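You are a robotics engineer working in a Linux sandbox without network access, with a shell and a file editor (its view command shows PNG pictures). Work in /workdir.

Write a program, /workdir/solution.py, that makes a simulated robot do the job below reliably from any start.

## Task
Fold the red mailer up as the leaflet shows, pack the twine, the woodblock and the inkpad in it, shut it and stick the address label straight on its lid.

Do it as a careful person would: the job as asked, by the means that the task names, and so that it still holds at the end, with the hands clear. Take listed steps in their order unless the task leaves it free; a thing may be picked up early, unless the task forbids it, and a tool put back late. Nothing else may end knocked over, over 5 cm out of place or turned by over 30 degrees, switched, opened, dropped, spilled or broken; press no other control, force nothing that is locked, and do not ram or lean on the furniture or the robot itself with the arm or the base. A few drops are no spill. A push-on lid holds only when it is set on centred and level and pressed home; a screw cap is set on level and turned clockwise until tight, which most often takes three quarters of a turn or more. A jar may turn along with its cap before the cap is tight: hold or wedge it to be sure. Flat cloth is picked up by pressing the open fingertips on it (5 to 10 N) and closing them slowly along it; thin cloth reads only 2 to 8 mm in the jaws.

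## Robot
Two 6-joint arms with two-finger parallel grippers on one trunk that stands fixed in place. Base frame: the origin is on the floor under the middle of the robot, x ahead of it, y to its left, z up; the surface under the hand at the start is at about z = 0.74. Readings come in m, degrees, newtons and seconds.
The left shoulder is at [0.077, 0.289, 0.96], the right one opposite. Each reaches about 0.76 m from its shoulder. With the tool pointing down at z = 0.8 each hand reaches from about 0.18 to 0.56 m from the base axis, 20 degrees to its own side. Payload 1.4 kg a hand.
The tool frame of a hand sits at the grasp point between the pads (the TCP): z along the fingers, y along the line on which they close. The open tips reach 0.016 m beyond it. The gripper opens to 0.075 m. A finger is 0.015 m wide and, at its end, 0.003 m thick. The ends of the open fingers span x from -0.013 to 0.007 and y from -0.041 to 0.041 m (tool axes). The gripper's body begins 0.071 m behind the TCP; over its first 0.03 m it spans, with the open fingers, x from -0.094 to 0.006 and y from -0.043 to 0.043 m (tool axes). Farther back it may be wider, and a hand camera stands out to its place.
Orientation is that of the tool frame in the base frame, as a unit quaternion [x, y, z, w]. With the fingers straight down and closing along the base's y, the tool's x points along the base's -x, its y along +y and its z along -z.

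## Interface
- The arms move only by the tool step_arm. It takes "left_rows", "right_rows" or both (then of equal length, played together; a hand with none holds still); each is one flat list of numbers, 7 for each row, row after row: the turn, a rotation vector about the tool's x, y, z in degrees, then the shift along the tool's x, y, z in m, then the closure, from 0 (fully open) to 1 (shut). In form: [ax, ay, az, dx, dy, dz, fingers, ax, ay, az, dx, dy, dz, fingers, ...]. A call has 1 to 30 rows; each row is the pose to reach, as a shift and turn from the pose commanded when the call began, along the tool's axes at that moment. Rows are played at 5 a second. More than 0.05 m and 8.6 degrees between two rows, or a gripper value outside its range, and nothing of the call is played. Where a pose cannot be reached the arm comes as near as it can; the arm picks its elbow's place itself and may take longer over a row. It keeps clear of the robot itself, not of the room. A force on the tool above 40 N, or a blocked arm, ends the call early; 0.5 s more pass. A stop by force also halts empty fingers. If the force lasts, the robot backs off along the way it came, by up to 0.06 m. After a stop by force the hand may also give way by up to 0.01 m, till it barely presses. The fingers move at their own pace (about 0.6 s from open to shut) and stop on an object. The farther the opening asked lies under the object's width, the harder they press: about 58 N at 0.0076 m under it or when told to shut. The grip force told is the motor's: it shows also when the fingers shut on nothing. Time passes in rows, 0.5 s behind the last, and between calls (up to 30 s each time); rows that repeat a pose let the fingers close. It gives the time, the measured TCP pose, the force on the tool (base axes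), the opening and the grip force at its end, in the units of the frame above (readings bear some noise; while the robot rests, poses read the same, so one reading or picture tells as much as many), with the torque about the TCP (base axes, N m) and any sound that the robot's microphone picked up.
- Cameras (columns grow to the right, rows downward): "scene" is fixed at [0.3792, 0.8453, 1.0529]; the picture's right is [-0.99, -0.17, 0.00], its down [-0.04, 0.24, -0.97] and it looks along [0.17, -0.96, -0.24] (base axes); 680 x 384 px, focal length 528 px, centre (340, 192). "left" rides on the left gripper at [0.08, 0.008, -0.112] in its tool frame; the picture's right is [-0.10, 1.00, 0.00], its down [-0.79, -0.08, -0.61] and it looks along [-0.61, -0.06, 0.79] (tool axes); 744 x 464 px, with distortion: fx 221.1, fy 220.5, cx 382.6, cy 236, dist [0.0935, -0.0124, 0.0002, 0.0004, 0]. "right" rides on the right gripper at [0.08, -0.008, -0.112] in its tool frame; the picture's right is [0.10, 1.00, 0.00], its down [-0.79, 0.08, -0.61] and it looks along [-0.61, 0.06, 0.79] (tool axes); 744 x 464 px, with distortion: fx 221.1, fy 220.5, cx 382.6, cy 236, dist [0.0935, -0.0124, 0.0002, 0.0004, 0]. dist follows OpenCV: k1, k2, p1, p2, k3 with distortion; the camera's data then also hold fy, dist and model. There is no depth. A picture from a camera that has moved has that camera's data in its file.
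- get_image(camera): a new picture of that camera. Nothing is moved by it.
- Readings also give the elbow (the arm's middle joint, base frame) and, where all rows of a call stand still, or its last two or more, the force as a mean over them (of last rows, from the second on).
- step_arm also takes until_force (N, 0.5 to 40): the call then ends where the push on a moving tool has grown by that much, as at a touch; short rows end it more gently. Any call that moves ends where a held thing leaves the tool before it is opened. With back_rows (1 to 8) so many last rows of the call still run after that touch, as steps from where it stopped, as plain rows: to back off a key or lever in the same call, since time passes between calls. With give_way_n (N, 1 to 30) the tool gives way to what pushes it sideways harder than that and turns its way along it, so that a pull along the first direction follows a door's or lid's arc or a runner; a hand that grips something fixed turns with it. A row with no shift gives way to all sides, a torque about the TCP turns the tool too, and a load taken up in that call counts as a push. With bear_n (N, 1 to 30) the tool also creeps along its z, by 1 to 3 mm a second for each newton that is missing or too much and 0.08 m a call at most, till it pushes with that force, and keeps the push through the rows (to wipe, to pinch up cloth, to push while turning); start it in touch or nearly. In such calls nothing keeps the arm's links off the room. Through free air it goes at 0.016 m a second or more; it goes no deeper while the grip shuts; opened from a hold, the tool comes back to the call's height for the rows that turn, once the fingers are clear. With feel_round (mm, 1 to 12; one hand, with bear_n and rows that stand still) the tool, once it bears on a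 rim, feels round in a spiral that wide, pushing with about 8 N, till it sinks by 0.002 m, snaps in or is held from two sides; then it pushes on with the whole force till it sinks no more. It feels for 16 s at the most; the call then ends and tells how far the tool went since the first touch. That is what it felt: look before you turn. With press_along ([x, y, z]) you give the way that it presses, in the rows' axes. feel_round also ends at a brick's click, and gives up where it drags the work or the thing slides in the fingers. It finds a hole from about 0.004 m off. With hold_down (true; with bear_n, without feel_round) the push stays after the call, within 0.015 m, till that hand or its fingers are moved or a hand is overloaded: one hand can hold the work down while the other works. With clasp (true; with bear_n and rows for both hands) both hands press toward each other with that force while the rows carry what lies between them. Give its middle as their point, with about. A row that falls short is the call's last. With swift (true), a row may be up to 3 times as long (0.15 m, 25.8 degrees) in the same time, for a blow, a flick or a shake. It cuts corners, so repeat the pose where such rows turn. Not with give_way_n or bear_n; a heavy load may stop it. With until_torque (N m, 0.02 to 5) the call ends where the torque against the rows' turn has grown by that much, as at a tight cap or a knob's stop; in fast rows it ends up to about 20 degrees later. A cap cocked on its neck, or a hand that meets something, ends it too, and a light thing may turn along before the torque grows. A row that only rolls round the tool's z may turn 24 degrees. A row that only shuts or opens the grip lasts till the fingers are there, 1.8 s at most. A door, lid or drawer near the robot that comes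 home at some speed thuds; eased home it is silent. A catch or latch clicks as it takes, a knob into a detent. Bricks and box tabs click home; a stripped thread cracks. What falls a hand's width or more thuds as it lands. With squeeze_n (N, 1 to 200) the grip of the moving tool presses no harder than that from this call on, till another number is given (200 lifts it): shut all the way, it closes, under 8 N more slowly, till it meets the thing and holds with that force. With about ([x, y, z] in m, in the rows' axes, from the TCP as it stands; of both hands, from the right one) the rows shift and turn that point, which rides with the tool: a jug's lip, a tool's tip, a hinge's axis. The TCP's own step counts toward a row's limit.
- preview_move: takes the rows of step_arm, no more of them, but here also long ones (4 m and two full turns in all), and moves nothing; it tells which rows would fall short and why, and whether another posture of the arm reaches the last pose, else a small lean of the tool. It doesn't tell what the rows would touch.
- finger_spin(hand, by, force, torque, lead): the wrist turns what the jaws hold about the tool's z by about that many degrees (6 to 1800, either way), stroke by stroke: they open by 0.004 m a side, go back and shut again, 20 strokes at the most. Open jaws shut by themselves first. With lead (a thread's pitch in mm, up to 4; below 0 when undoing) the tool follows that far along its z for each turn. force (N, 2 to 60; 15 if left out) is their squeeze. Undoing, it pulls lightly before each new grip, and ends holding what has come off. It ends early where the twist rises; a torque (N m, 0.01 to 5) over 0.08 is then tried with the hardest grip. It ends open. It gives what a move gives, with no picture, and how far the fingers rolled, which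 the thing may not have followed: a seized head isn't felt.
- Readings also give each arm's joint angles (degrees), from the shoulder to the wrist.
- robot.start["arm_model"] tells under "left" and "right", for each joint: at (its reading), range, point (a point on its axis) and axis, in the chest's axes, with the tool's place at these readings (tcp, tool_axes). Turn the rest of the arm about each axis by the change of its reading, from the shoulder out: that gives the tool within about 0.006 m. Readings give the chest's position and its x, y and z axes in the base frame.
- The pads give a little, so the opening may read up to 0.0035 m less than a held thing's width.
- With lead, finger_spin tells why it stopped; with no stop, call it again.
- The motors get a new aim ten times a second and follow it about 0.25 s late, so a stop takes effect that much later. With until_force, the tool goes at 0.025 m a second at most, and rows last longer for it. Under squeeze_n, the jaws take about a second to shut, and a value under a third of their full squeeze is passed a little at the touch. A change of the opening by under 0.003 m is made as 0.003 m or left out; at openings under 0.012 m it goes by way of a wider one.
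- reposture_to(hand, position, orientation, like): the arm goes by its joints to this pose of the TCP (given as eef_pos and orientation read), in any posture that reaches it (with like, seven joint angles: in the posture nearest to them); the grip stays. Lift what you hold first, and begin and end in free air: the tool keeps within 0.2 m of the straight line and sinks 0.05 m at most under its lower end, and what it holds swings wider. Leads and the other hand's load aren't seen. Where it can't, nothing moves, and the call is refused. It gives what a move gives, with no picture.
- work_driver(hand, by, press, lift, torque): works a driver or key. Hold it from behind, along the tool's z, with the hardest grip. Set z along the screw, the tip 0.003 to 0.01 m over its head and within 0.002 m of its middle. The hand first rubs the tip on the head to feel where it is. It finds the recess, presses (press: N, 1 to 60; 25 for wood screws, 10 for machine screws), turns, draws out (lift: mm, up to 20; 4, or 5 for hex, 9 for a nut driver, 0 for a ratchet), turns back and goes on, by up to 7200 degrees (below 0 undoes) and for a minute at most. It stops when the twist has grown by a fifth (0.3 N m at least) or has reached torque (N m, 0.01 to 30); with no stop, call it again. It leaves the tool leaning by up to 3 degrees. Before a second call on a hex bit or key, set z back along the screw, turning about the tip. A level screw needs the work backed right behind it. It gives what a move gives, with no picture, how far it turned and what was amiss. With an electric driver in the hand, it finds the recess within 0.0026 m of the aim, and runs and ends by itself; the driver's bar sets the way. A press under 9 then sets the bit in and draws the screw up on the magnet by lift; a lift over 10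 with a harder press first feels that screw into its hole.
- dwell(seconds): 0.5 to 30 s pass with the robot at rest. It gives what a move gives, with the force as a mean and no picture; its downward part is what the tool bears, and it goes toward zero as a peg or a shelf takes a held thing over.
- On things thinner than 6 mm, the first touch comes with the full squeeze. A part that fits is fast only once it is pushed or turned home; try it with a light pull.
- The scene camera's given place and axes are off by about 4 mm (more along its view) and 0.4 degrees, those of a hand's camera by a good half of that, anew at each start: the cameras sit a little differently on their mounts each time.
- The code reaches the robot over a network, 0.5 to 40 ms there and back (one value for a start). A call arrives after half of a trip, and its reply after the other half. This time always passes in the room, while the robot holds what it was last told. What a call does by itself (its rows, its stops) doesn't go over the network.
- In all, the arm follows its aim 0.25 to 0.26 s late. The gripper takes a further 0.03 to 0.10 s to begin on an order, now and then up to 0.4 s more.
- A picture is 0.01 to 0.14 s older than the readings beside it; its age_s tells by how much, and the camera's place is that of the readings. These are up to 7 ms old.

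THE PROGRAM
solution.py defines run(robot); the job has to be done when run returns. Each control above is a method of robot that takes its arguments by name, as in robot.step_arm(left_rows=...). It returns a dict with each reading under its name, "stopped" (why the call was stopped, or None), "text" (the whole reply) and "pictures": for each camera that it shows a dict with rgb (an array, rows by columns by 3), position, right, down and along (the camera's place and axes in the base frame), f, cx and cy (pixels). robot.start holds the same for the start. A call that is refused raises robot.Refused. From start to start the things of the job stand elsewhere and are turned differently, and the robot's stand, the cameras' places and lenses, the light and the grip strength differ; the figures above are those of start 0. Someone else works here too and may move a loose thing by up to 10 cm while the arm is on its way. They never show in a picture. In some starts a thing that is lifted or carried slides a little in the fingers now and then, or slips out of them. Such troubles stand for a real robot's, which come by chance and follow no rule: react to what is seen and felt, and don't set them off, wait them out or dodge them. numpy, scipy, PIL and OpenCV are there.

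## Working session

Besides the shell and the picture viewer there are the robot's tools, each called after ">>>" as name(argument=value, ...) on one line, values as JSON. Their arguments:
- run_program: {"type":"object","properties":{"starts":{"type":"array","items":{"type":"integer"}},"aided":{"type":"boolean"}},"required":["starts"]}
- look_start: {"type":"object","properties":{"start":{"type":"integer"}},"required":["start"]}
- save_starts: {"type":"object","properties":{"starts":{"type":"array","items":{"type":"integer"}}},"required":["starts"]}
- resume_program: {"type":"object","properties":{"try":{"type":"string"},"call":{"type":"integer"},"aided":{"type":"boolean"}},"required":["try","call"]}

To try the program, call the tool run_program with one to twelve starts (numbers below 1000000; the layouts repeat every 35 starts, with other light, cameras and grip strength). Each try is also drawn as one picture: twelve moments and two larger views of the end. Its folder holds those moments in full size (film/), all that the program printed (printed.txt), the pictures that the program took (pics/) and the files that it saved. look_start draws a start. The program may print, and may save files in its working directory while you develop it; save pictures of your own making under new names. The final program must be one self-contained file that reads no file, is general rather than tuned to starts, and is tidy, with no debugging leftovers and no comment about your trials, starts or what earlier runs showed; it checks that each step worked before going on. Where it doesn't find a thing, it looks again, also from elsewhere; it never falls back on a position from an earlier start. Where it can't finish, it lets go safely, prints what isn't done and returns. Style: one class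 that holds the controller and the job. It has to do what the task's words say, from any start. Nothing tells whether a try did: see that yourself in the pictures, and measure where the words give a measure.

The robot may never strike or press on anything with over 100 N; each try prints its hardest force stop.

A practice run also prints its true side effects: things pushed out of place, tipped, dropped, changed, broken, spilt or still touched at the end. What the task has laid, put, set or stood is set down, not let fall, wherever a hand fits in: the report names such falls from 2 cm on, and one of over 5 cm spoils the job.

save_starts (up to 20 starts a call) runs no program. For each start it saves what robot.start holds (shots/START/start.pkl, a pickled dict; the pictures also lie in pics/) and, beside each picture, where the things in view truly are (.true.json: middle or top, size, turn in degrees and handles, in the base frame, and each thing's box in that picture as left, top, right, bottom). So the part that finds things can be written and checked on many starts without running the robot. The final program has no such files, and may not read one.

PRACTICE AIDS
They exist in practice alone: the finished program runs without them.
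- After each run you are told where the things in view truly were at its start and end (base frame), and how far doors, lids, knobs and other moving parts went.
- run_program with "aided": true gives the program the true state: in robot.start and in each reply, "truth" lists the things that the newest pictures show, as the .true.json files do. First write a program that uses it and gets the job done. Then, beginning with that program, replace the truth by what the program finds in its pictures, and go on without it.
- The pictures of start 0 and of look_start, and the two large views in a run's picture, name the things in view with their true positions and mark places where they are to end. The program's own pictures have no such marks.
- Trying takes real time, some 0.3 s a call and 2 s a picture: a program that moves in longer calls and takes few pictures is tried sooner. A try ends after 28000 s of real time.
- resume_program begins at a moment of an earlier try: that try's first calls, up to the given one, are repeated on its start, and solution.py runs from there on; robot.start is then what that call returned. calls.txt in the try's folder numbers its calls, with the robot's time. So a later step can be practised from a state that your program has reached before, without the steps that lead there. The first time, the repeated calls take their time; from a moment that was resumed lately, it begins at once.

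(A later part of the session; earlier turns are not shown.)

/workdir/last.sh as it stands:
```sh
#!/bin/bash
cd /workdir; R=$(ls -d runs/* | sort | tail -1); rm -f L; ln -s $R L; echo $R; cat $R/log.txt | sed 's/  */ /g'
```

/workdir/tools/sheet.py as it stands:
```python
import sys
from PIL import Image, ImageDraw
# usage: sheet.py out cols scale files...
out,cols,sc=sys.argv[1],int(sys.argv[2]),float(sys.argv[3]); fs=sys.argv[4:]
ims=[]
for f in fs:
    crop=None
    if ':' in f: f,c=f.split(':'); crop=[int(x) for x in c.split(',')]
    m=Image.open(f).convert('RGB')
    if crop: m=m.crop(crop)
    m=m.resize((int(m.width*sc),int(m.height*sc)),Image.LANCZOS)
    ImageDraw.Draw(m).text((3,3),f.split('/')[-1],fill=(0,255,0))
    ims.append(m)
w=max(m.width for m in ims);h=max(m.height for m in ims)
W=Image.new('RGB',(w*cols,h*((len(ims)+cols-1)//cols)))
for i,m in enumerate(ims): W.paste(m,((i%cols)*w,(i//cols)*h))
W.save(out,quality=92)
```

>>> resume_program(try="runs/033_start18", call=167, aided=true)

```text
start 18: the program ran to its end; ended at 272 s after 27 calls; force stops 0; side effects: kit box left back ear is still touched; picture: runs/034_start18/film.png
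truly, at the start (base frame, m): red mailer middle [0.412, -0.105, 0.741], turned -5.0 degrees; twine middle [0.256, 0.166, 0.749], turned -22.0 degrees; red mailer inside top [0.412, -0.101, 0.743], turned -5.0 degrees; woodblock middle [0.309, 0.249, 0.749], turned 77.0 degrees; inkpad middle [0.532, 0.226, 0.749], turned -88.0 degrees; address label middle [0.517, -0.427, 0.815], turned -65.0 degrees; red mailer left lid wing middle [0.328, 0.073, 0.741], turned to 0.0 degrees (shut 90.0, open 0.0); red mailer left front ear middle [0.296, -0.18, 0.741], turned to -0.0 degrees (shut 90.0, open 0.0); red mailer front wall middle [0.405, -0.19, 0.741], turned to 0.0 degrees (shut 90.0, open 0.0); red mailer lid middle [0.425, 0.064, 0.741], turned to -0.0 degrees (shut 90.0, open 0.0); red mailer left back ear middle [0.309, -0.012, 0.741], turned to 0.0 degrees (shut 90.0, open 0.0); red mailer left outer wall middle [0.295, -0.095, 0.741], turned to -0.0 degrees (shut 90.0, open 0.0); red mailer tuck flap middle [0.432, 0.144, 0.741], turned to -0.0 degrees (shut 90.0, open 0.0); red mailer left wall top middle [0.262, -0.093, 0.741], turned to 0.0 degrees (shut 90.0, open 0.0); red mailer left inner wall middle [0.231, -0.09, 0.741], turned to 0.0 degrees (shut 90.0, open 0.0); red mailer back wall middle [0.419, -0.019, 0.741], turned to -0.0 degrees (shut 90.0, open 0.0)
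truly, at the end (base frame, m): red mailer middle [0.417, 0.003, 0.742], turned -86.0 degrees; twine middle [0.256, 0.166, 0.749], turned -22.0 degrees; woodblock middle [0.309, 0.249, 0.749], turned 77.0 degrees; inkpad middle [0.532, 0.226, 0.749], turned -88.0 degrees; address label middle [0.517, -0.427, 0.815], turned -65.0 degrees; red mailer right front ear middle [0.387, -0.084, 0.773], turned to 90.5 degrees (shut 90.0, open 0.0); red mailer left back ear middle [0.457, 0.091, 0.777], turned to 89.2 degrees (shut 90.0, open 0.0); red mailer right outer wall middle [0.425, -0.115, 0.743], turned to 0.1 degrees (shut 90.0, open 0.0); red mailer left front ear middle [0.377, 0.084, 0.772], turned to 93.3 degrees (shut 90.0, open 0.0); red mailer left outer wall middle [0.41, 0.12, 0.742], turned to 0.7 degrees (shut 90.0, open 0.0); red mailer right back ear middle [0.467, -0.08, 0.778], turned to 87.2 degrees (shut 90.0, open 0.0); red mailer right wall top middle [0.427, -0.147, 0.743], turned to 0.2 degrees (shut 90.0, open 0.0); red mailer left wall top middle [0.408, 0.152, 0.742], turned to -0.0 degrees (shut 90.0, open 0.0); red mailer front wall middle [0.357, -0.001, 0.77], turned to 82.6 degrees (shut 90.0, open 0.0); red mailer left lid wing middle [0.51, 0.107, 0.847], turned to 4.1 degrees (shut 90.0, open 0.0); red mailer back wall middle [0.485, 0.007, 0.769], turned to 66.6 degrees (shut 90.0, open 0.0)
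truly, parts that move: red mailer left lid wing turns from 90 (shut) to 0 (open) degrees: 0 at the start, 0 to 4.1 on the way, 4.1 at the end; red mailer left front ear turns from 90 (shut) to 0 (open) degrees: -0 at the start, -6.6 to 165.5 on the way, 93.3 at the end; red mailer front wall turns from 90 (shut) to 0 (open) degrees: 0 at the start, 0 to 90.7 on the way, 82.6 at the end; red mailer lid turns from 90 (shut) to 0 (open) degrees: -0 at the start, -0 to 2.4 on the way, 2.4 at the end; red mailer left back ear turns from 90 (shut) to 0 (open) degrees: 0 at the start, -3.6 to 154.8 on the way, 89.2 at the end; red mailer left outer wall turns from 90 (shut) to 0 (open) degrees: -0 at the start, -0 to 0.8 on the way, 0.7 at the end; red mailer tuck flap turns from 90 (shut) to 0 (open) degrees: -0 at the start, -0 to -0 on the way, -0 at the end; red mailer left wall top turns from 90 (shut) to 0 (open) degrees: 0 at the start, 0 to 0 on the way, -0 at the end
```

```bash
cd /workdir && ./last.sh;  python3 tools/sheet.py view/a.jpg 2 0.8 L/s0*.jpg
```

```text
runs/034_start18
[245] grip : front 90.4 back 71.3 Lfe 93.6 Lbe 89.4 Lwing 4.1 Rfe 97.6 Rbe 87.3 | box (0.407, 0.005, 0.742, -89.0, 0) | l [-84.9 32.7 31.5] F[ 0.2 -1.6 0.2] g2.0/57
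[247] down : back 65.6 Lbe 90.6 | box (0.407, 0.005, 0.741, -89.0, 0) | l [-85.9 33.8 29.7] F[ 1.1 -6.8 22.1] g2.0/57
 est [-88.4 409.5 5.8] front 80 back 90 lid 3 Lfe 85 Lbe 90 Rfe 94 Rbe 91
[251] held : front 82.6 back 67.1 | box (0.409, 0.004, 0.743, -88.0, 1) 
CHECKPOINT held 252.2
[256] tipped : Lbe 71.4 Louter 0.8 | box (0.438, -0.007, 0.744, -71.0, 2) 
[258] under : Lbe 84.3 front? | box (0.426, -0.004, 0.743, -81.0, 1) | r [191.4 -25.7 29.3] F[-0.1 0.5 -0.6] g0.0/44
[261] up : front? | box (0.426, -0.004, 0.742, -81.0, 1) | r [108.9 -0.4 93.6] F[ 0.4 -2.1 -0.8] g44.9/0
[263] r180 : Rfe 102.7 | box (0.426, -0.004, 0.742, -81.0, 0) | r [66.2 1.4 54.1] F[ 2.1 -1.8 1.3] g55.0/0
[264] r195 : back 66.3 Rfe 109.8 | r [64.5 1.4 46.5] F[ 2.3 -2. 0.7] g51.1/0
[265] r210 : Rfe 112.8 | box (0.425, -0.004, 0.742, -81.0, 0) | r [66.7 1.3 38.5] F[ 2. -2.2 -0.1] g47.2/0
[266] r228 : front 81.6 Rfe 116.9 | r [70.9 1.3 28.8] F[ 1.4 -0.6 2.4] g40.2/0
[267] r246 : front 80.0 Lbe 85.2 Rfe 122.3 back? | box (0.424, -0.003, 0.742, -82.0, 0) | r [76.2 1.4 21.8] F[ 2. -1.7 0.6] g29.3/0
[268] shut : front 82.6 Lbe 88.8 Rfe 97.9 back? | box (0.418, 0.001, 0.742, -86.0, 1) | r [85.8 0.2 17.5] F[-1.5 1.7 0. ] g10.1/0
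[270] squeezed : Lbe 89.7 Rfe 90.4 back? | box (0.417, 0.003, 0.742, -87.0, 0) | r [86.1 -0.7 16.7] F[-0.3 0.5 0.3] g4.7/0
[271] free : back? 
[271] side : 
CHECKPOINT side1 272.1
real 43
```

```bash
cd /workdir && ls && ls src exp tools && wc -l src/*.py && cat src/00_head.py
```

```text
L
build.py
exp
last.sh
pics
runs
shots
solution.py
src
start0
tools
view
exp:
cal_part.py
calib.py
e1.py
e10.py
e11.py
e12.py
e13.py
e14.py
e15.py
e16.py
e2.py
e3.py
e4.py
e5.py
e6.py
e7.py
e8.py
e9.py
fit2.pkl
fit25.pkl
fit29.pkl
fit3.pkl

src:
00_head.py
01_model.py
02_state.py
10_core.py
30_fold.py
80_dev.py
81_cal.py

tools:
armfit.py
common.py
dry.py
fit0.py
kin.py
lib.py
opt.py
outl.py
sheet.py
stiff.py
summ.py
  159 src/00_head.py
  146 src/01_model.py
   31 src/02_state.py
  256 src/10_core.py
  101 src/30_fold.py
   69 src/80_dev.py
   12 src/81_cal.py
  774 total
import cv2
import numpy as np
from scipy.optimize import least_squares
from scipy.spatial.transform import Rotation

HANDS = ("left", "right")
SIDE = {"left": 1.0, "right": -1.0}
OTHER = {"left": "right", "right": "left"}
DOWN = np.diag([-1.0, 1.0, -1.0])
UP = np.array([0.0, 0.0, 1.0])
TABLE = 0.74
OPEN = 0.075
TIP = np.array([0.0, 0.0, 0.0155])

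# Arm: joint ranges (degrees), joint stiffness (N m a degree) and link lengths (m).
Q_LOW = np.array([-148.0, -88.0, 2.0, -88.0, 2.0, -118.0])
Q_HIGH = np.array([173.0, 118.0, 175.0, 88.0, 178.0, 118.0])
STIFFNESS = np.radians([250.0, 330.0, 270.0, 20.0, 18.0, 12.0])
JOINT_LEVER = np.array([0.45, 0.4, 0.4, 0.25, 0.2, 0.2])
SHOULDER, UPPER, FORE, FORE_OFF, WRIST, HAND, HAND_OFF = 0.0202, 0.264, 0.2448, 0.06, 0.0735, 0.1668, 0.044


def rot(axis, degrees):
    """Rotation matrix about "x", "y", "z" or a given unit vector."""
    if isinstance(axis, str):
        axis = np.eye(3)["xyz".index(axis)]
    return cv2.Rodrigues(np.radians(degrees) * np.asarray(axis, float))[0]


def pose(p=(0.0, 0.0, 0.0), R=None):
    T = np.eye(4)
    T[:3, 3] = p
    if R is not None:
        T[:3, :3] = R
    return T


def inv(T):
    return pose(-T[:3, :3].T @ T[:3, 3], T[:3, :3].T)


def apply(T, points):
    return np.asarray(points, float) @ T[:3, :3].T + T[:3, 3]


def raised(T, height):
    return pose(height * UP) @ T


def cos_sin(degrees):
    return np.array([np.cos(np.radians(degrees)), np.sin(np.radians(degrees))])


def turn_of(R):
    """Rotation vector in degrees."""
    return Rotation.from_matrix(R[:3, :3]).as_rotvec(degrees=True)


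def turned(vector):
    """Rotation matrix of a rotation vector in degrees."""
    return cv2.Rodrigues(np.radians(np.asarray(vector, float)))[0]


def unit(v):
    v = np.asarray(v, float)
    return v / np.linalg.norm(v, axis=-1, keepdims=True)


def wrap(degrees, period=360.0):
    return (degrees + period / 2) % period - period / 2


def blend(A, B, t):
    return pose(A[:3, 3] + t * (B[:3, 3] - A[:3, 3]), A[:3, :3] @ turned(t * turn_of(inv(A) @ B)))


def arm_base(hand):
    return np.array([0.06, 0.3 * SIDE[hand], 0.96])


def arm_chain(hand, q):
    """Points on the six joint axes, the axes, and the tool's pose."""
    s = SIDE[hand]
    R = rot("z", -s * q[0])
    points, axes = [arm_base(hand)], [-s * UP]
    for link, angle in (([SHOULDER, 0, 0], q[1]), ([0, 0, UPPER], q[2]), ([-FORE_OFF, 0, FORE], q[3])):
        points.append(points[-1] + R @ link)
        axes.append(R[:, 1])
        R = R @ rot("y", angle)
    points += [points[-1] + WRIST * R[:, 2]] * 2
    axes.append(-s * R[:, 0])
    R = R @ rot("x", -s * (q[4] - 90))
    axes.append(-s * R[:, 2])
    R = R @ rot("z", -s * q[5])
    return np.array(points), np.array(axes), pose(points[-1] + R @ [HAND_OFF, 0, HAND], R)


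def arm_angles(hand, T):
    """Joint angles for a tool pose, and how many degrees they stay inside their ranges."""
    s = SIDE[hand]
    wrist = apply(T, [-HAND_OFF, 0, -HAND]) - arm_base(hand)
    heading = np.degrees(np.arctan2(wrist[1], wrist[0]))
    R = rot("z", -heading) @ T[:3, :3]
    pitch = np.degrees(np.arctan2(R[0, 2], R[2, 2])) % 360
    swing = np.degrees(np.arcsin(np.clip(-R[1, 2], -1, 1)))
    roll = np.degrees(np.arctan2(R[1, 0], R[1, 1]))
    out = np.hypot(*wrist[:2]) - SHOULDER - WRIST * np.sin(np.radians(pitch))
    up = wrist[2] - WRIST * np.cos(np.radians(pitch))
    fore = np.hypot(FORE, FORE_OFF)
    cosine = (out ** 2 + up ** 2 - UPPER ** 2 - fore ** 2) / (2 * UPPER * fore)
    bend = np.arccos(np.clip(cosine, -1, 1))
    lift = np.degrees(np.arctan2(out, up) - np.arctan2(fore * np.sin(bend), UPPER + fore * np.cos(bend)))
    elbow = np.degrees(bend + np.arctan2(FORE_OFF, FORE))
    q = np.array([-s * heading, lift, elbow, pitch - lift - elbow, 90 - s * swing, -s * roll])
    margin = min((q - Q_LOW).min(), (Q_HIGH - q).min(), np.degrees(bend) - 12 - 100 * max(cosine - 1, 0))
    return q, margin


def hand_axes(heading, lean=0.0, tilt=0.0):
    """Tool orientation. The gripper's bulge faces the heading; lean swings the fingertips toward the heading,
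    tilt swings them to its left."""
    return rot("z", heading) @ rot("x", tilt) @ rot("y", -lean) @ DOWN


def hand_balls(gap):
    """Balls (x, y, z, radius in tool axes) that cover fingers, gripper body and camera."""
    balls = [(x, side * (gap * 500 + r / 2), z, r) for side in (-1, 1) for x, z, r in
             ((0, 8, 7), (-5, -8, 11), (-5, -28, 13), (-24, -28, 13), (-6, -54, 17), (-30, -54, 17), (-55, -56, 16),
              (-80, -64, 16))]
    balls += [(x, y, -80, 17) for x in (-8, -32, -56, -80) for y in (-29, 0, 29)]
    balls += [(-44, 0, z, 32) for z in (-105, -135, -165, -195)] + [(-85, 0, -100, 20)]
    balls += [(x, 0, -122, 10) for x in (0, 20, 40, 60)] + [(86, 0, -121, 22)]
    return np.array(balls) / 1000


def arm_balls(hand, tip, gap):
    """Balls that cover a hand with its fingertips at a pose, its wrist and its forearm."""
    tool = tip @ pose(-TIP)
    points, axes, _ = arm_chain(hand, arm_angles(hand, tool)[0])
    balls = hand_balls(gap)
    out = SIDE[hand] * axes[4]
    wrist = [(*(points[4] + 0.06 * out), 0.038), (*((points[3] + points[4]) / 2 + 0.04 * out), 0.035)]
    wrist += [(*(points[3] + t * (points[2] - points[3])), 0.042) for t in (0, 0.2, 0.4, 0.6)]
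    return np.r_[np.c_[apply(tool, balls[:, :3]), balls[:, 3]], wrist]


def block_gap(balls, frame, half):
    """Distance from each ball to a block with the given half sizes."""
    beyond = np.abs(apply(inv(frame), balls[..., :3])) - half
    return np.linalg.norm(beyond.clip(0), axis=-1) + beyond.max(-1).clip(None, 0) - balls[..., 3]


def ball_gap(a, b):
    return (np.linalg.norm(a[..., None, :3] - b[:, :3], axis=-1) - b[:, 3]).min(-1) - a[..., 3]


TRUNK = (pose([0.055, 0, 0.848]), np.array([0.115, 0.5, 0.033]))
```

```bash
cd /workdir && cat src/01_model.py src/02_state.py
```

```text
CARD = 0.003


def mailer_panels():
    """The flat blank in mm (x to the right, y toward the lid): parent, a point on the crease, its axis, outline."""
    def both(half):
        return half + [(-x, y) for x, y in half[::-1]]

    ear = [(85, 59), (135, 60), (137.1, 63), (137.1, 96.5), (112.5, 110.4), (85, 112.2)]
    panels = {
        "base": (None, (0, 0), (1, 0), both([(88, -56.5), (88, 56.5)])),
        "front": ("base", (0, -56.5), (-1, 0), both([(85, -114), (85, -56.5)])),
        "back": ("base", (0, 56.5), (1, 0), both([(85, 56.5), (85, 114)])),
        "lid": ("back", (0, 114), (1, 0), both([(77, 114), (77, 224)])),
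        "tuck": ("lid", (0, 224), (1, 0), both([(72, 224), (72, 255), (69.5, 265), (62, 272.3), (52, 275)])),
    }
    sided = {
        "front ear": ("front", 84.8, [(x, -y) for x, y in ear[::-1]]),
        "back ear": ("back", 84.8, ear),
        "outer": ("base", 88.2, [(88, -57.8), (146.2, -57.8), (146.2, 57.8), (88, 57.8)]),
        "top": ("{} outer", 146.2, [(146.2, -53.5), (153, -53.5), (153, 53.5), (146.2, 53.5)]),
        "inner": ("{} top", 153, [(153, -53.5), (209, -50.5), (209, 50.5), (153, 53.5)]),
        "wing": ("lid", 77, [(77, 116.5), (90, 121), (100, 128.2), (110, 139.2), (118, 150.5), (125.9, 164.5),
                             (125.9, 200.5), (77, 217.5)]),
    }
    for side, s in (("left", -1), ("right", 1)):
        for name, (parent, x, outline) in sided.items():
            panels[f"{side} {name}"] = (parent.format(side), (s * x, 0), (0, -s),
                                        [(s * u, v) for u, v in outline[::s]])
    return {name: (parent, np.array([*at, 0]) / 1000, np.array([*axis, 0.0]), np.array(outline) / 1000)
            for name, (parent, at, axis, outline) in panels.items()}


PANELS = mailer_panels()
CREASES = list(PANELS)[1:]


def lineage(name):
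    """A panel and the panels that carry it, without the base."""
    return [] if name == "base" else [name] + lineage(PANELS[name][0])


def panel_frames(box, angles):
    """For each panel, the pose that takes flat blank coordinates to the room."""
    frames = {"base": box}
    for name in CREASES:
        parent, at, axis, _ = PANELS[name]
        R = rot(axis, angles.get(name, 0.0))
        frames[name] = frames[parent] @ pose(at - R @ at, R)
    return frames


def outline_normals(outline):
    step = np.roll(outline, -1, 0) - outline
    return unit(np.c_[step[:, 1], -step[:, 0]])


def beyond_outline(outline, points):
    """How far plane points lie outside a convex outline (below 0: inside)."""
    normals = outline_normals(outline)
    return (points[..., :2] @ normals.T - (outline * normals).sum(1)).max(-1)


def panel_gap(balls, name, frame):
    local = apply(inv(frame), balls[..., :3])
    return np.hypot(beyond_outline(PANELS[name][3], local).clip(0), local[..., 2]) - balls[..., 3] - CARD / 2


def edge_samples(spacing=0.005):
    """Points along the panels' edges: panel, place, outward normal, whether the edge is a cut one."""
    samples = []
    for name, (_, _, _, outline) in PANELS.items():
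        for a, b, n in zip(outline, np.roll(outline, -1, 0), outline_normals(outline)):
            count = int(np.linalg.norm(b - a) / spacing)
            for t in (np.arange(count) + 0.5) / max(count, 1):
                p = a + t * (b - a)
                notch = name == "front" and abs(p[0]) < 0.013 and n[1] < -0.9
                tab = abs(p[0]) > 0.2085 and 0.016 < abs(p[1]) < 0.044
                joined = any(beyond_outline(PANELS[o][3], p + 0.0008 * n) < 0 for o in PANELS if o != name)
                if not (notch or tab):
                    samples.append((name, [*p, 0], [*n, 0], not joined))
    return [np.array(column) for column in zip(*samples)]


EDGE_PANEL, EDGE_POINT, EDGE_NORMAL, EDGE_CUT = edge_samples()


def first_hit(frames, eye, points):
    """Along the rays from the eye through points: the nearest panel's index and its distance (1 at the point)."""
    nearest, index = np.full(points.shape[:-1], np.inf), np.full(points.shape[:-1], -1)
    for i, (name, T) in enumerate(frames.items()):
        start, way = apply(inv(T), eye), (points - eye) @ T[:3, :3]
        for face in (-CARD / 2, CARD / 2):
            t = (face - start[2]) / np.where(np.abs(way[..., 2]) < 1e-9, 1e-9, way[..., 2])
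            hit = (t > 0) & (t < nearest) & (beyond_outline(PANELS[name][3], start + t[..., None] * way) < 1e-4)
            nearest[hit], index[hit] = t[hit], i
    return index, nearest


def project(view, points):
    """Pixels of room points; NaN for points that the camera cannot see."""
    local = apply(inv(view["pose"]), points)
    flat = local[..., :2] / np.where(local[..., 2:] > 0.01, local[..., 2:], np.nan)
    r2 = (flat ** 2).sum(-1, keepdims=True)
    k1, k2, p1, p2, k3 = view["dist"]
    gain = np.where(r2 < 4.5, 1 + r2 * (k1 + r2 * (k2 + r2 * k3)), np.nan)
    skew = np.array([p2, p1])
    return (flat * (gain + 2 * (flat @ skew)[..., None]) + r2 * skew) * view["focal"] + view["centre"]


def rays(view, pixels):
    K = np.array([[view["focal"][0], 0, view["centre"][0]], [0, view["focal"][1], view["centre"][1]], [0, 0, 1]])
    pixels = np.asarray(pixels, float)
    flat = cv2.undistortPointsIter(pixels.reshape(-1, 1, 2), K, view["dist"], None, None, (3, 30, 1e-6))[:, 0]
    return (np.c_[flat, np.ones(len(flat))] @ view["pose"][:3, :3].T).reshape(*pixels.shape[:-1], 3)


def on_level(view, pixels, z):
    """Where the rays through pixels meet the level plane at height z."""
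    eye, way = view["pose"][:3, 3], rays(view, pixels)
    return eye + way * (z - eye[2]) / np.minimum(way[..., 2:], -1e-3)


def sample(image, pixels):
    """Image values at pixels given as a 2-D grid; 0 outside the picture."""
    pixels = np.nan_to_num(pixels, nan=-9).clip(-9, 9999).astype(np.float32)
    return cv2.remap(image, pixels[..., 0], pixels[..., 1], cv2.INTER_LINEAR)


def make_view(picture):
    rgb = cv2.GaussianBlur(picture["rgb"].astype(np.float32), (0, 0), 0.6)
    R = Rotation.from_matrix(np.c_[picture["right"], picture["down"], picture["along"]]).as_matrix()
    return {"rgb": rgb, "pose": pose(picture["position"], R), "centre": np.array([picture["cx"], picture["cy"]]) - 0.5,
            "focal": np.array([picture["f"], picture.get("fy", picture["f"])]),
            "dist": np.asarray(picture.get("dist", np.zeros(5)), float)}


def redness(rgb):
    """About 0.45 on the card and under 0.2 on wood, paper and the robot."""
    return (rgb[..., 0] - rgb[..., 1]) / (rgb[..., 0] + rgb[..., 1] + 12)


def is_card(rgb):
    return (redness(rgb) > 0.27) & (rgb[..., 2] > 0.66 * rgb[..., 1] - 4)


# The estimate: errors of each arm, of the scene camera, the mailer's pose and its creases (degrees and mm).
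# An arm has joint offsets, camera turn and shift, base turn and shift, shoulder length and joint sag.
ARM_SPREAD = np.array([1, 1, 1, 3, 3, 3] + [0.25] * 3 + [2.5] * 3 + [0.4, 0.6, 0.01] + [9, 4, 4] + [2] + [0.05, 0.1, 0.2])
ARM_USUAL = np.array([0] * 12 + [0, -0.8, 0] + [0] * 4 + [0.05, 0.05, 0.42])
PART = {"left": slice(0, 22), "right": slice(22, 44), "scene": slice(44, 50), "box": slice(50, 56)}
CREASE_AT = {name: 56 + i for i, name in enumerate(CREASES)}
LINK_MASS = np.array([1.3, 0.9, 0.45, 0.4, 0.7])


def camera_mount(hand):
    s = SIDE[hand]
    axes = np.array([[-0.0975 * s, 0.9952, 0], [-0.787, -0.0771 * s, -0.6121], [-0.6092, -0.0597 * s, 0.7908]])
    return pose([0.0795, 0.0078 * s, -0.112], Rotation.from_matrix(axes.T).as_matrix())


def true_tool(hand, errors, q):
    """Where the tool really is when the motors read the angles q."""
    points, axes, T = arm_chain(hand, q)
    centres = np.r_[(points[1:5] + points[2:6]) / 2, [apply(T, [-HAND_OFF, 0, -0.09])]]
    q = q + errors[:6]
    for j in (1, 2, 3):
        lever = LINK_MASS[j - 1:] @ (centres[j - 1:] - points[j])
        q[j] += errors[18 + j] * 9.81 * (lever[0] * axes[j, 1] - lever[1] * axes[j, 0])
    shift = (errors[15:18] + errors[18] * unit(points[1] - points[0])) / 1000
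    return pose(points[0] + shift, turned(errors[12:15])) @ pose(-points[0]) @ arm_chain(hand, q)[2]


class Trouble(Exception):
    """A step of the job could not be done."""
```

```bash
cd /workdir && cat src/10_core.py
```

```text
class Job:
    def __init__(self, robot):
        self.robot = robot
        self.now = robot.start
        self.cmd = {hand: self.read(hand) for hand in HANDS}
        self.gap = dict.fromkeys(HANDS, OPEN)
        self.mirror = 1
        self.blocks = {"trunk": TRUNK}
        self.x = np.r_[ARM_USUAL, ARM_USUAL, np.zeros(12 + len(CREASES))]
        self.cov = np.diag(np.r_[ARM_SPREAD, ARM_SPREAD, [0.4] * 3, [4, 4, 8], [0.1] * (6 + len(CREASES))] ** 2)

    # ------------------------------------------------------------------ moving

    def read(self, hand):
        return pose(self.now[f"{hand}_eef_pos"], Rotation.from_quat(self.now[f"{hand}_orientation"]).as_matrix())

    def real(self, hand, reading):
        """The fingertips' real pose for a tool pose as the motors have it."""
        return true_tool(hand, self.x[PART[hand]], arm_angles(hand, reading)[0]) @ pose(TIP)

    def as_read(self, hand, tip):
        """The tool pose that the motors must have for the fingertips to be at a real pose."""
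        reading = tip @ pose(-TIP)
        for _ in range(3):
            q = arm_angles(hand, reading)[0]
            reading = tip @ pose(-TIP) @ inv(true_tool(hand, self.x[PART[hand]], q)) @ arm_chain(hand, q)[2]
        return reading

    def tip(self, hand):
        return self.real(hand, self.read(hand))

    def aim(self, hand):
        return self.real(hand, self.cmd[hand])

    def pushing(self, hand, tip, force, aside=0.0):
        """Where to aim the fingertips so that the soft joints leave them at a pose, pushing with a force."""
        q = arm_angles(hand, self.as_read(hand, tip))[0]
        points, axes, _ = arm_chain(hand, q)
        torques = (axes * np.cross(apply(tip, [0, aside, 0]) - points, force)).sum(1)
        return self.real(hand, arm_chain(hand, q + torques / STIFFNESS)[2])

    def margin(self, hand, tip):
        return arm_angles(hand, self.as_read(hand, tip))[1]

    def rows_to(self, hand, stations, speed):
        """Rows (motor pose, gap) through stations: fingertip poses, or (pose, gap) pairs."""
        rows, last, gap = [], self.cmd[hand], self.gap[hand]
        for station in stations:
            tip, new_gap = station if isinstance(station, tuple) else (station, gap)
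            goal = last if tip is None else self.as_read(hand, tip)
            step = inv(last) @ goal
            count = int(max(np.linalg.norm(step[:3, 3]) * 5 / speed, np.linalg.norm(turn_of(step)) / 8.3)) + 1
            rows += [(blend(last, goal, t), gap + t * (new_gap - gap)) for t in np.arange(1, count + 1) / count]
            last, gap = goal, new_gap
        if min(arm_angles(hand, T)[1] for T, _ in rows) < min(0.5, arm_angles(hand, self.cmd[hand])[1] - 0.2):
            raise Trouble(f"the {hand} arm cannot reach that far")
        return rows

    def play(self, paths, speed=0.24, **options):
        """Move hands through their stations together. Returns whether all of it was played."""
        rows = {hand: self.rows_to(hand, stations, speed) for hand, stations in paths.items()}
        length = max(map(len, rows.values()))
        for first in range(0, length, 30):
            flat, begin, piece = {}, dict(self.cmd), {}
            for hand, own in rows.items():
                piece[hand] = [own[min(i, len(own) - 1)] for i in range(first, min(first + 30, length))]
                steps = [(inv(begin[hand]) @ T, gap) for T, gap in piece[hand]]
                flat[f"{hand}_rows"] = [float(v) for D, gap in steps
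                                        for v in (*turn_of(D), *D[:3, 3], np.clip(1 - gap / OPEN, 0, 1))]
            self.now = self.robot.step_arm(**flat, **options)
            for hand in rows:
                self.cmd[hand], self.gap[hand] = piece[hand][-1]
            if self.now["stopped"] or "out of reach" in self.now["text"]:
                self.cmd = {hand: self.read(hand) for hand in HANDS}
                return False
        return True

    def move(self, hand, *stations, **options):
        return self.play({hand: stations}, **options)

    def fingers(self, hand, gap, **options):
        self.move(hand, (None, gap), None, **options)

    def wait(self, seconds):
        self.now = self.robot.dwell(seconds=seconds)

    def gaps(self, hand, balls):
        """For each obstacle, its distance from each of an arm's balls."""
        other = OTHER[hand]
        gaps = {name: block_gap(balls, *block) for name, block in self.blocks.items()}
        gaps.update({name: panel_gap(balls, name, T) for name, T in panel_frames(self.box(), self.angles()).items()})
        gaps["arm"] = ball_gap(balls, arm_balls(other, self.tip(other), self.gap[other]))
        gaps["table"] = balls[..., 2] - balls[..., 3] - TABLE
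        return gaps

    def clearance(self, hand, tips, gap):
        balls = np.array([arm_balls(hand, tip, gap) for tip in tips])
        return np.min(list(self.gaps(hand, balls).values()), axis=0).min(1)

    def route(self, hand, goal, gap):
        """Fingertip poses along a short way to a goal that keeps clear of all that is known."""
        ends = [self.aim(hand), goal]
        first, last = (arm_angles(hand, T @ pose(-TIP))[0] for T in ends)
        at_ends = self.clearance(hand, ends, gap)

        def trace(*knots):
            steps = [a + t * (b - a) for a, b in zip(knots, knots[1:])
                     for t in np.linspace(0, 1, int(np.abs((b - a) * JOINT_LEVER).sum() / 2) + 2)[1:]]
            tips = np.array([arm_chain(hand, q)[2] @ pose(TIP) for q in steps])
            needed = np.min([np.minimum(c + 0.15 * np.linalg.norm(tips[:, :3, 3] - T[:3, 3], axis=1), 0.025)
                             for c, T in zip(at_ends, ends)], axis=0)
            return tips if (self.clearance(hand, tips, gap) > needed - 0.003).all() else None

        rng = np.random.default_rng(0)
        ways = [[first, last]]
        for spread in np.linspace(0.03, 1, 700):
            shares = np.sort(rng.uniform(-0.2, 1.2, rng.integers(1, 3))).clip(0, 1)
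            vias = [first + t * (last - first) + spread * rng.normal([0, -20, 0, 0, 0, 0], 25) for t in shares]
            ways.append([first, *np.clip(vias, Q_LOW + [9, 9, 30, 9, 9, 9], Q_HIGH - 9), last])
        for knots in sorted(ways, key=lambda way: np.linalg.norm(np.diff(way, axis=0) * JOINT_LEVER, axis=1).sum()):
            if len(knots) == 2 or self.clearance(hand, [arm_chain(hand, q)[2] @ pose(TIP) for q in knots[1:-1]],
                                                 gap).min() > min(*at_ends, 0.025):
                tips = trace(*knots)
                if tips is not None:
                    return [*tips[1:-1:2], goal]
        raise Trouble(f"there is no free way for the {hand} hand")

    def go(self, hand, goal, gap=0.0):
        """Travel through free air."""
        self.move(hand, *[(tip, gap) for tip in self.route(hand, goal, max(gap, self.gap[hand]))])

    def press(self, hand, tip, force=18.0):
        """Set the shut fingertips on the card and bear down on it."""
        self.go(hand, raised(tip, 0.012))
        self.move(hand, raised(tip, -0.002), None, self.pushing(hand, tip, -force * UP), speed=0.05)

    # ------------------------------------------------------------------ seeing

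    def view(self, camera, picture=None):
        view = make_view(picture or self.robot.get_image(camera=camera)["pictures"][camera])
        view.update(camera=camera, given=view["pose"])
        if camera in HANDS:
            view["q"] = arm_angles(camera, self.read(camera))[0]
            view["gap"] = self.now[f"{camera}_finger_gap"]
        view["pose"] = self.camera_pose(view, self.x)
        return view

    @staticmethod
    def camera_pose(view, x):
        e = x[PART[view["camera"]]]
        if view["camera"] == "scene":
            return view["given"] @ pose(e[3:] / 1000, turned(e[:3]))
        mount = camera_mount(view["camera"]) @ pose(e[9:12] / 1000, turned(e[6:9]))
        return true_tool(view["camera"], e, view["q"]) @ mount

    def box(self, x=None):
        """The mailer's frame: the middle of its base, halfway through the card."""
        e = (self.x if x is None else x)[PART["box"]]
        return pose(e[3:] / 1000, turned([e[0], e[1], 0]) @ rot("z", e[2]))

    def angles(self, x=None):
        return dict(zip(CREASES, (self.x if x is None else x)[56:]))

    def forget(self, index, spread, value=None):
        self.cov[index, :] = self.cov[:, index] = 0
        self.cov[index, index] = spread ** 2
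        if value is not None:
            self.x[index] = value

    def expect(self, crease, angle, spread):
        self.forget(CREASE_AT[crease], spread, angle)

    def box_moved(self, mm, degrees, place=None):
        """Widen the doubt about where the mailer lies, around a new place (x, y, yaw) if one is given."""
        if place is not None:
            self.x[PART["box"]] = 0, 0, place[2], 1000 * place[0], 1000 * place[1], 1000 * (TABLE + CARD / 2)
        for index, spread in zip(range(50, 56), (0.05, 0.05, degrees, mm, mm, 0.1)):
            self.forget(index, spread)

    def find_edges(self, view, frames, reach):
        """Match the model's outline with the picture. Gives samples, their room points, found pixels, normals."""
        eye = view["pose"][:3, 3]
        T = np.array([frames[name] for name in EDGE_PANEL])
        middle = np.einsum("nij,nj->ni", T[:, :3, :3], EDGE_POINT) + T[:, :3, 3]
        out, face = np.einsum("nij,nj->ni", T[:, :3, :3], EDGE_NORMAL), T[:, :3, 2]
        along = np.cross(face, out)
        aside = unit(np.cross(along, middle - eye))
        aside *= np.sign((aside * out).sum(1))[:, None]
        points = middle + face * CARD / 2 * np.sign((aside * face).sum(1))[:, None]
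        pixel = np.linalg.norm(points - eye, axis=1)[:, None] / view["focal"][0]
        free = (first_hit(frames, eye, points + aside * pixel * np.array([0.7, 3.5])[:, None, None])[0] < 0).all(0)
        at = project(view, points)
        tangent = unit(project(view, points + 0.001 * along) - at)
        normal = np.c_[tangent[:, 1], -tangent[:, 0]]
        normal *= np.sign(((project(view, points + 0.001 * aside) - at) * normal).sum(1))[:, None]
        steps = np.arange(-reach - 3, reach + 3.01, 0.5)
        strip = sample(view["rgb"], at[:, None] + steps[:, None] * normal[:, None])
        other = (redness(strip) < 0.22) & (strip[..., 1] > 75)
        level = strip[..., 1] - 0.5 * strip[..., 0]
        rise = (level[:, 7:-5] - level[:, 5:-7]) * (is_card(strip)[:, :-12] & other[:, 12:])
        best, each = rise.argmax(1), np.arange(len(at))
        good = free & (rise[each, best] > 3) & (best > 0) & (best < rise.shape[1] - 1)
        slopes = np.diff(level)[each[:, None], best[:, None] + np.arange(3, 9)].clip(0) + 1e-6
        shift = steps[best + 6] + 0.5 * (slopes @ np.arange(-2.5, 3)) / slopes.sum(1)
        return np.flatnonzero(good), points[good], (at + shift[:, None] * normal)[good], normal[good]

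    def edge_equations(self, view, x, reach):
        """Misses of the model's outline in a picture (pixels), and how they change with the estimate."""
        view["pose"] = camera = self.camera_pose(view, x)
        frames = panel_frames(self.box(x), self.angles(x))
        found, points, pixels, normals = self.find_edges(view, frames, reach)
        at = project(view, points)
        slope = np.stack([((project(view, points + 1e-4 * d) - at) * normals).sum(1) / 1e-4 for d in np.eye(3)], 1)
        J = np.zeros((len(found), len(x)))
        part = PART[view["camera"]]
        for k in range(part.start, part.stop):
            nudged = self.camera_pose(view, x + 0.01 * (np.arange(len(x)) == k))
            J[:, k] = ((apply(camera @ inv(nudged), points) - points) * slope).sum(1) / 0.01
        J[:, 50:53] = np.radians(np.cross(points - frames["base"][:3, 3], slope))
        J[:, 53:56] = slope / 1000
        for name in CREASES:
            _, hinge, axis, _ = PANELS[name]
            carried = np.isin(EDGE_PANEL[found], [n for n in CREASES if name in lineage(n)])
            swing = np.cross(frames[name][:3, :3] @ axis, points - apply(frames[name], hinge))
            J[:, CREASE_AT[name]] = carried * np.radians((swing * slope).sum(1))
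        trust = np.where(EDGE_CUT[found], 1.0, 0.5)
        return np.nan_to_num(((pixels - at) * normals).sum(1) * trust), np.nan_to_num(J * trust[:, None])

    def fit(self, views, reach=12):
        """Update the estimate with pictures of the mailer. Returns how many edge points agree with it."""
        prior, x = np.linalg.inv(self.cov), self.x.copy()
        for span in [r for r in (32, 32, 20, 12, 12, 7, 4, 3, 3) if r <= reach]:
            misses, J = map(np.concatenate, zip(*(self.edge_equations(view, x, span) for view in views)))
            scale = max(0.6, span / 5)
            weights = 1 / (scale ** 2 + misses ** 2) / 4
            information = prior + J.T @ (weights[:, None] * J)
            x += np.linalg.solve(information, J.T @ (weights * misses) + prior @ (self.x - x))
        self.x, self.cov = x, np.linalg.inv(information)
        for view in views:
            view["pose"] = self.camera_pose(view, x)
        return int((np.abs(misses) < 1).sum())

    def look(self, *cameras, reach=12):
        views = [self.view(camera) for camera in cameras]
        self.fit(views, reach)
        return views

    def at(self, point, heading=0.0, lean=0.0, tilt=0.0):
        """A fingertip pose from mailer coordinates in mm, mirrored left to right if the work is."""
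        if self.mirror < 0:
            heading, tilt = 180 - heading, -tilt
        return self.box() @ pose(np.multiply(point, [self.mirror, 1, 1]) / 1000, hand_axes(heading, lean, tilt))

    def way(self, vector):
        """A direction or force from mailer axes, mirrored likewise."""
        return self.box()[:3, :3] @ np.multiply(vector, [self.mirror, 1, 1])
```

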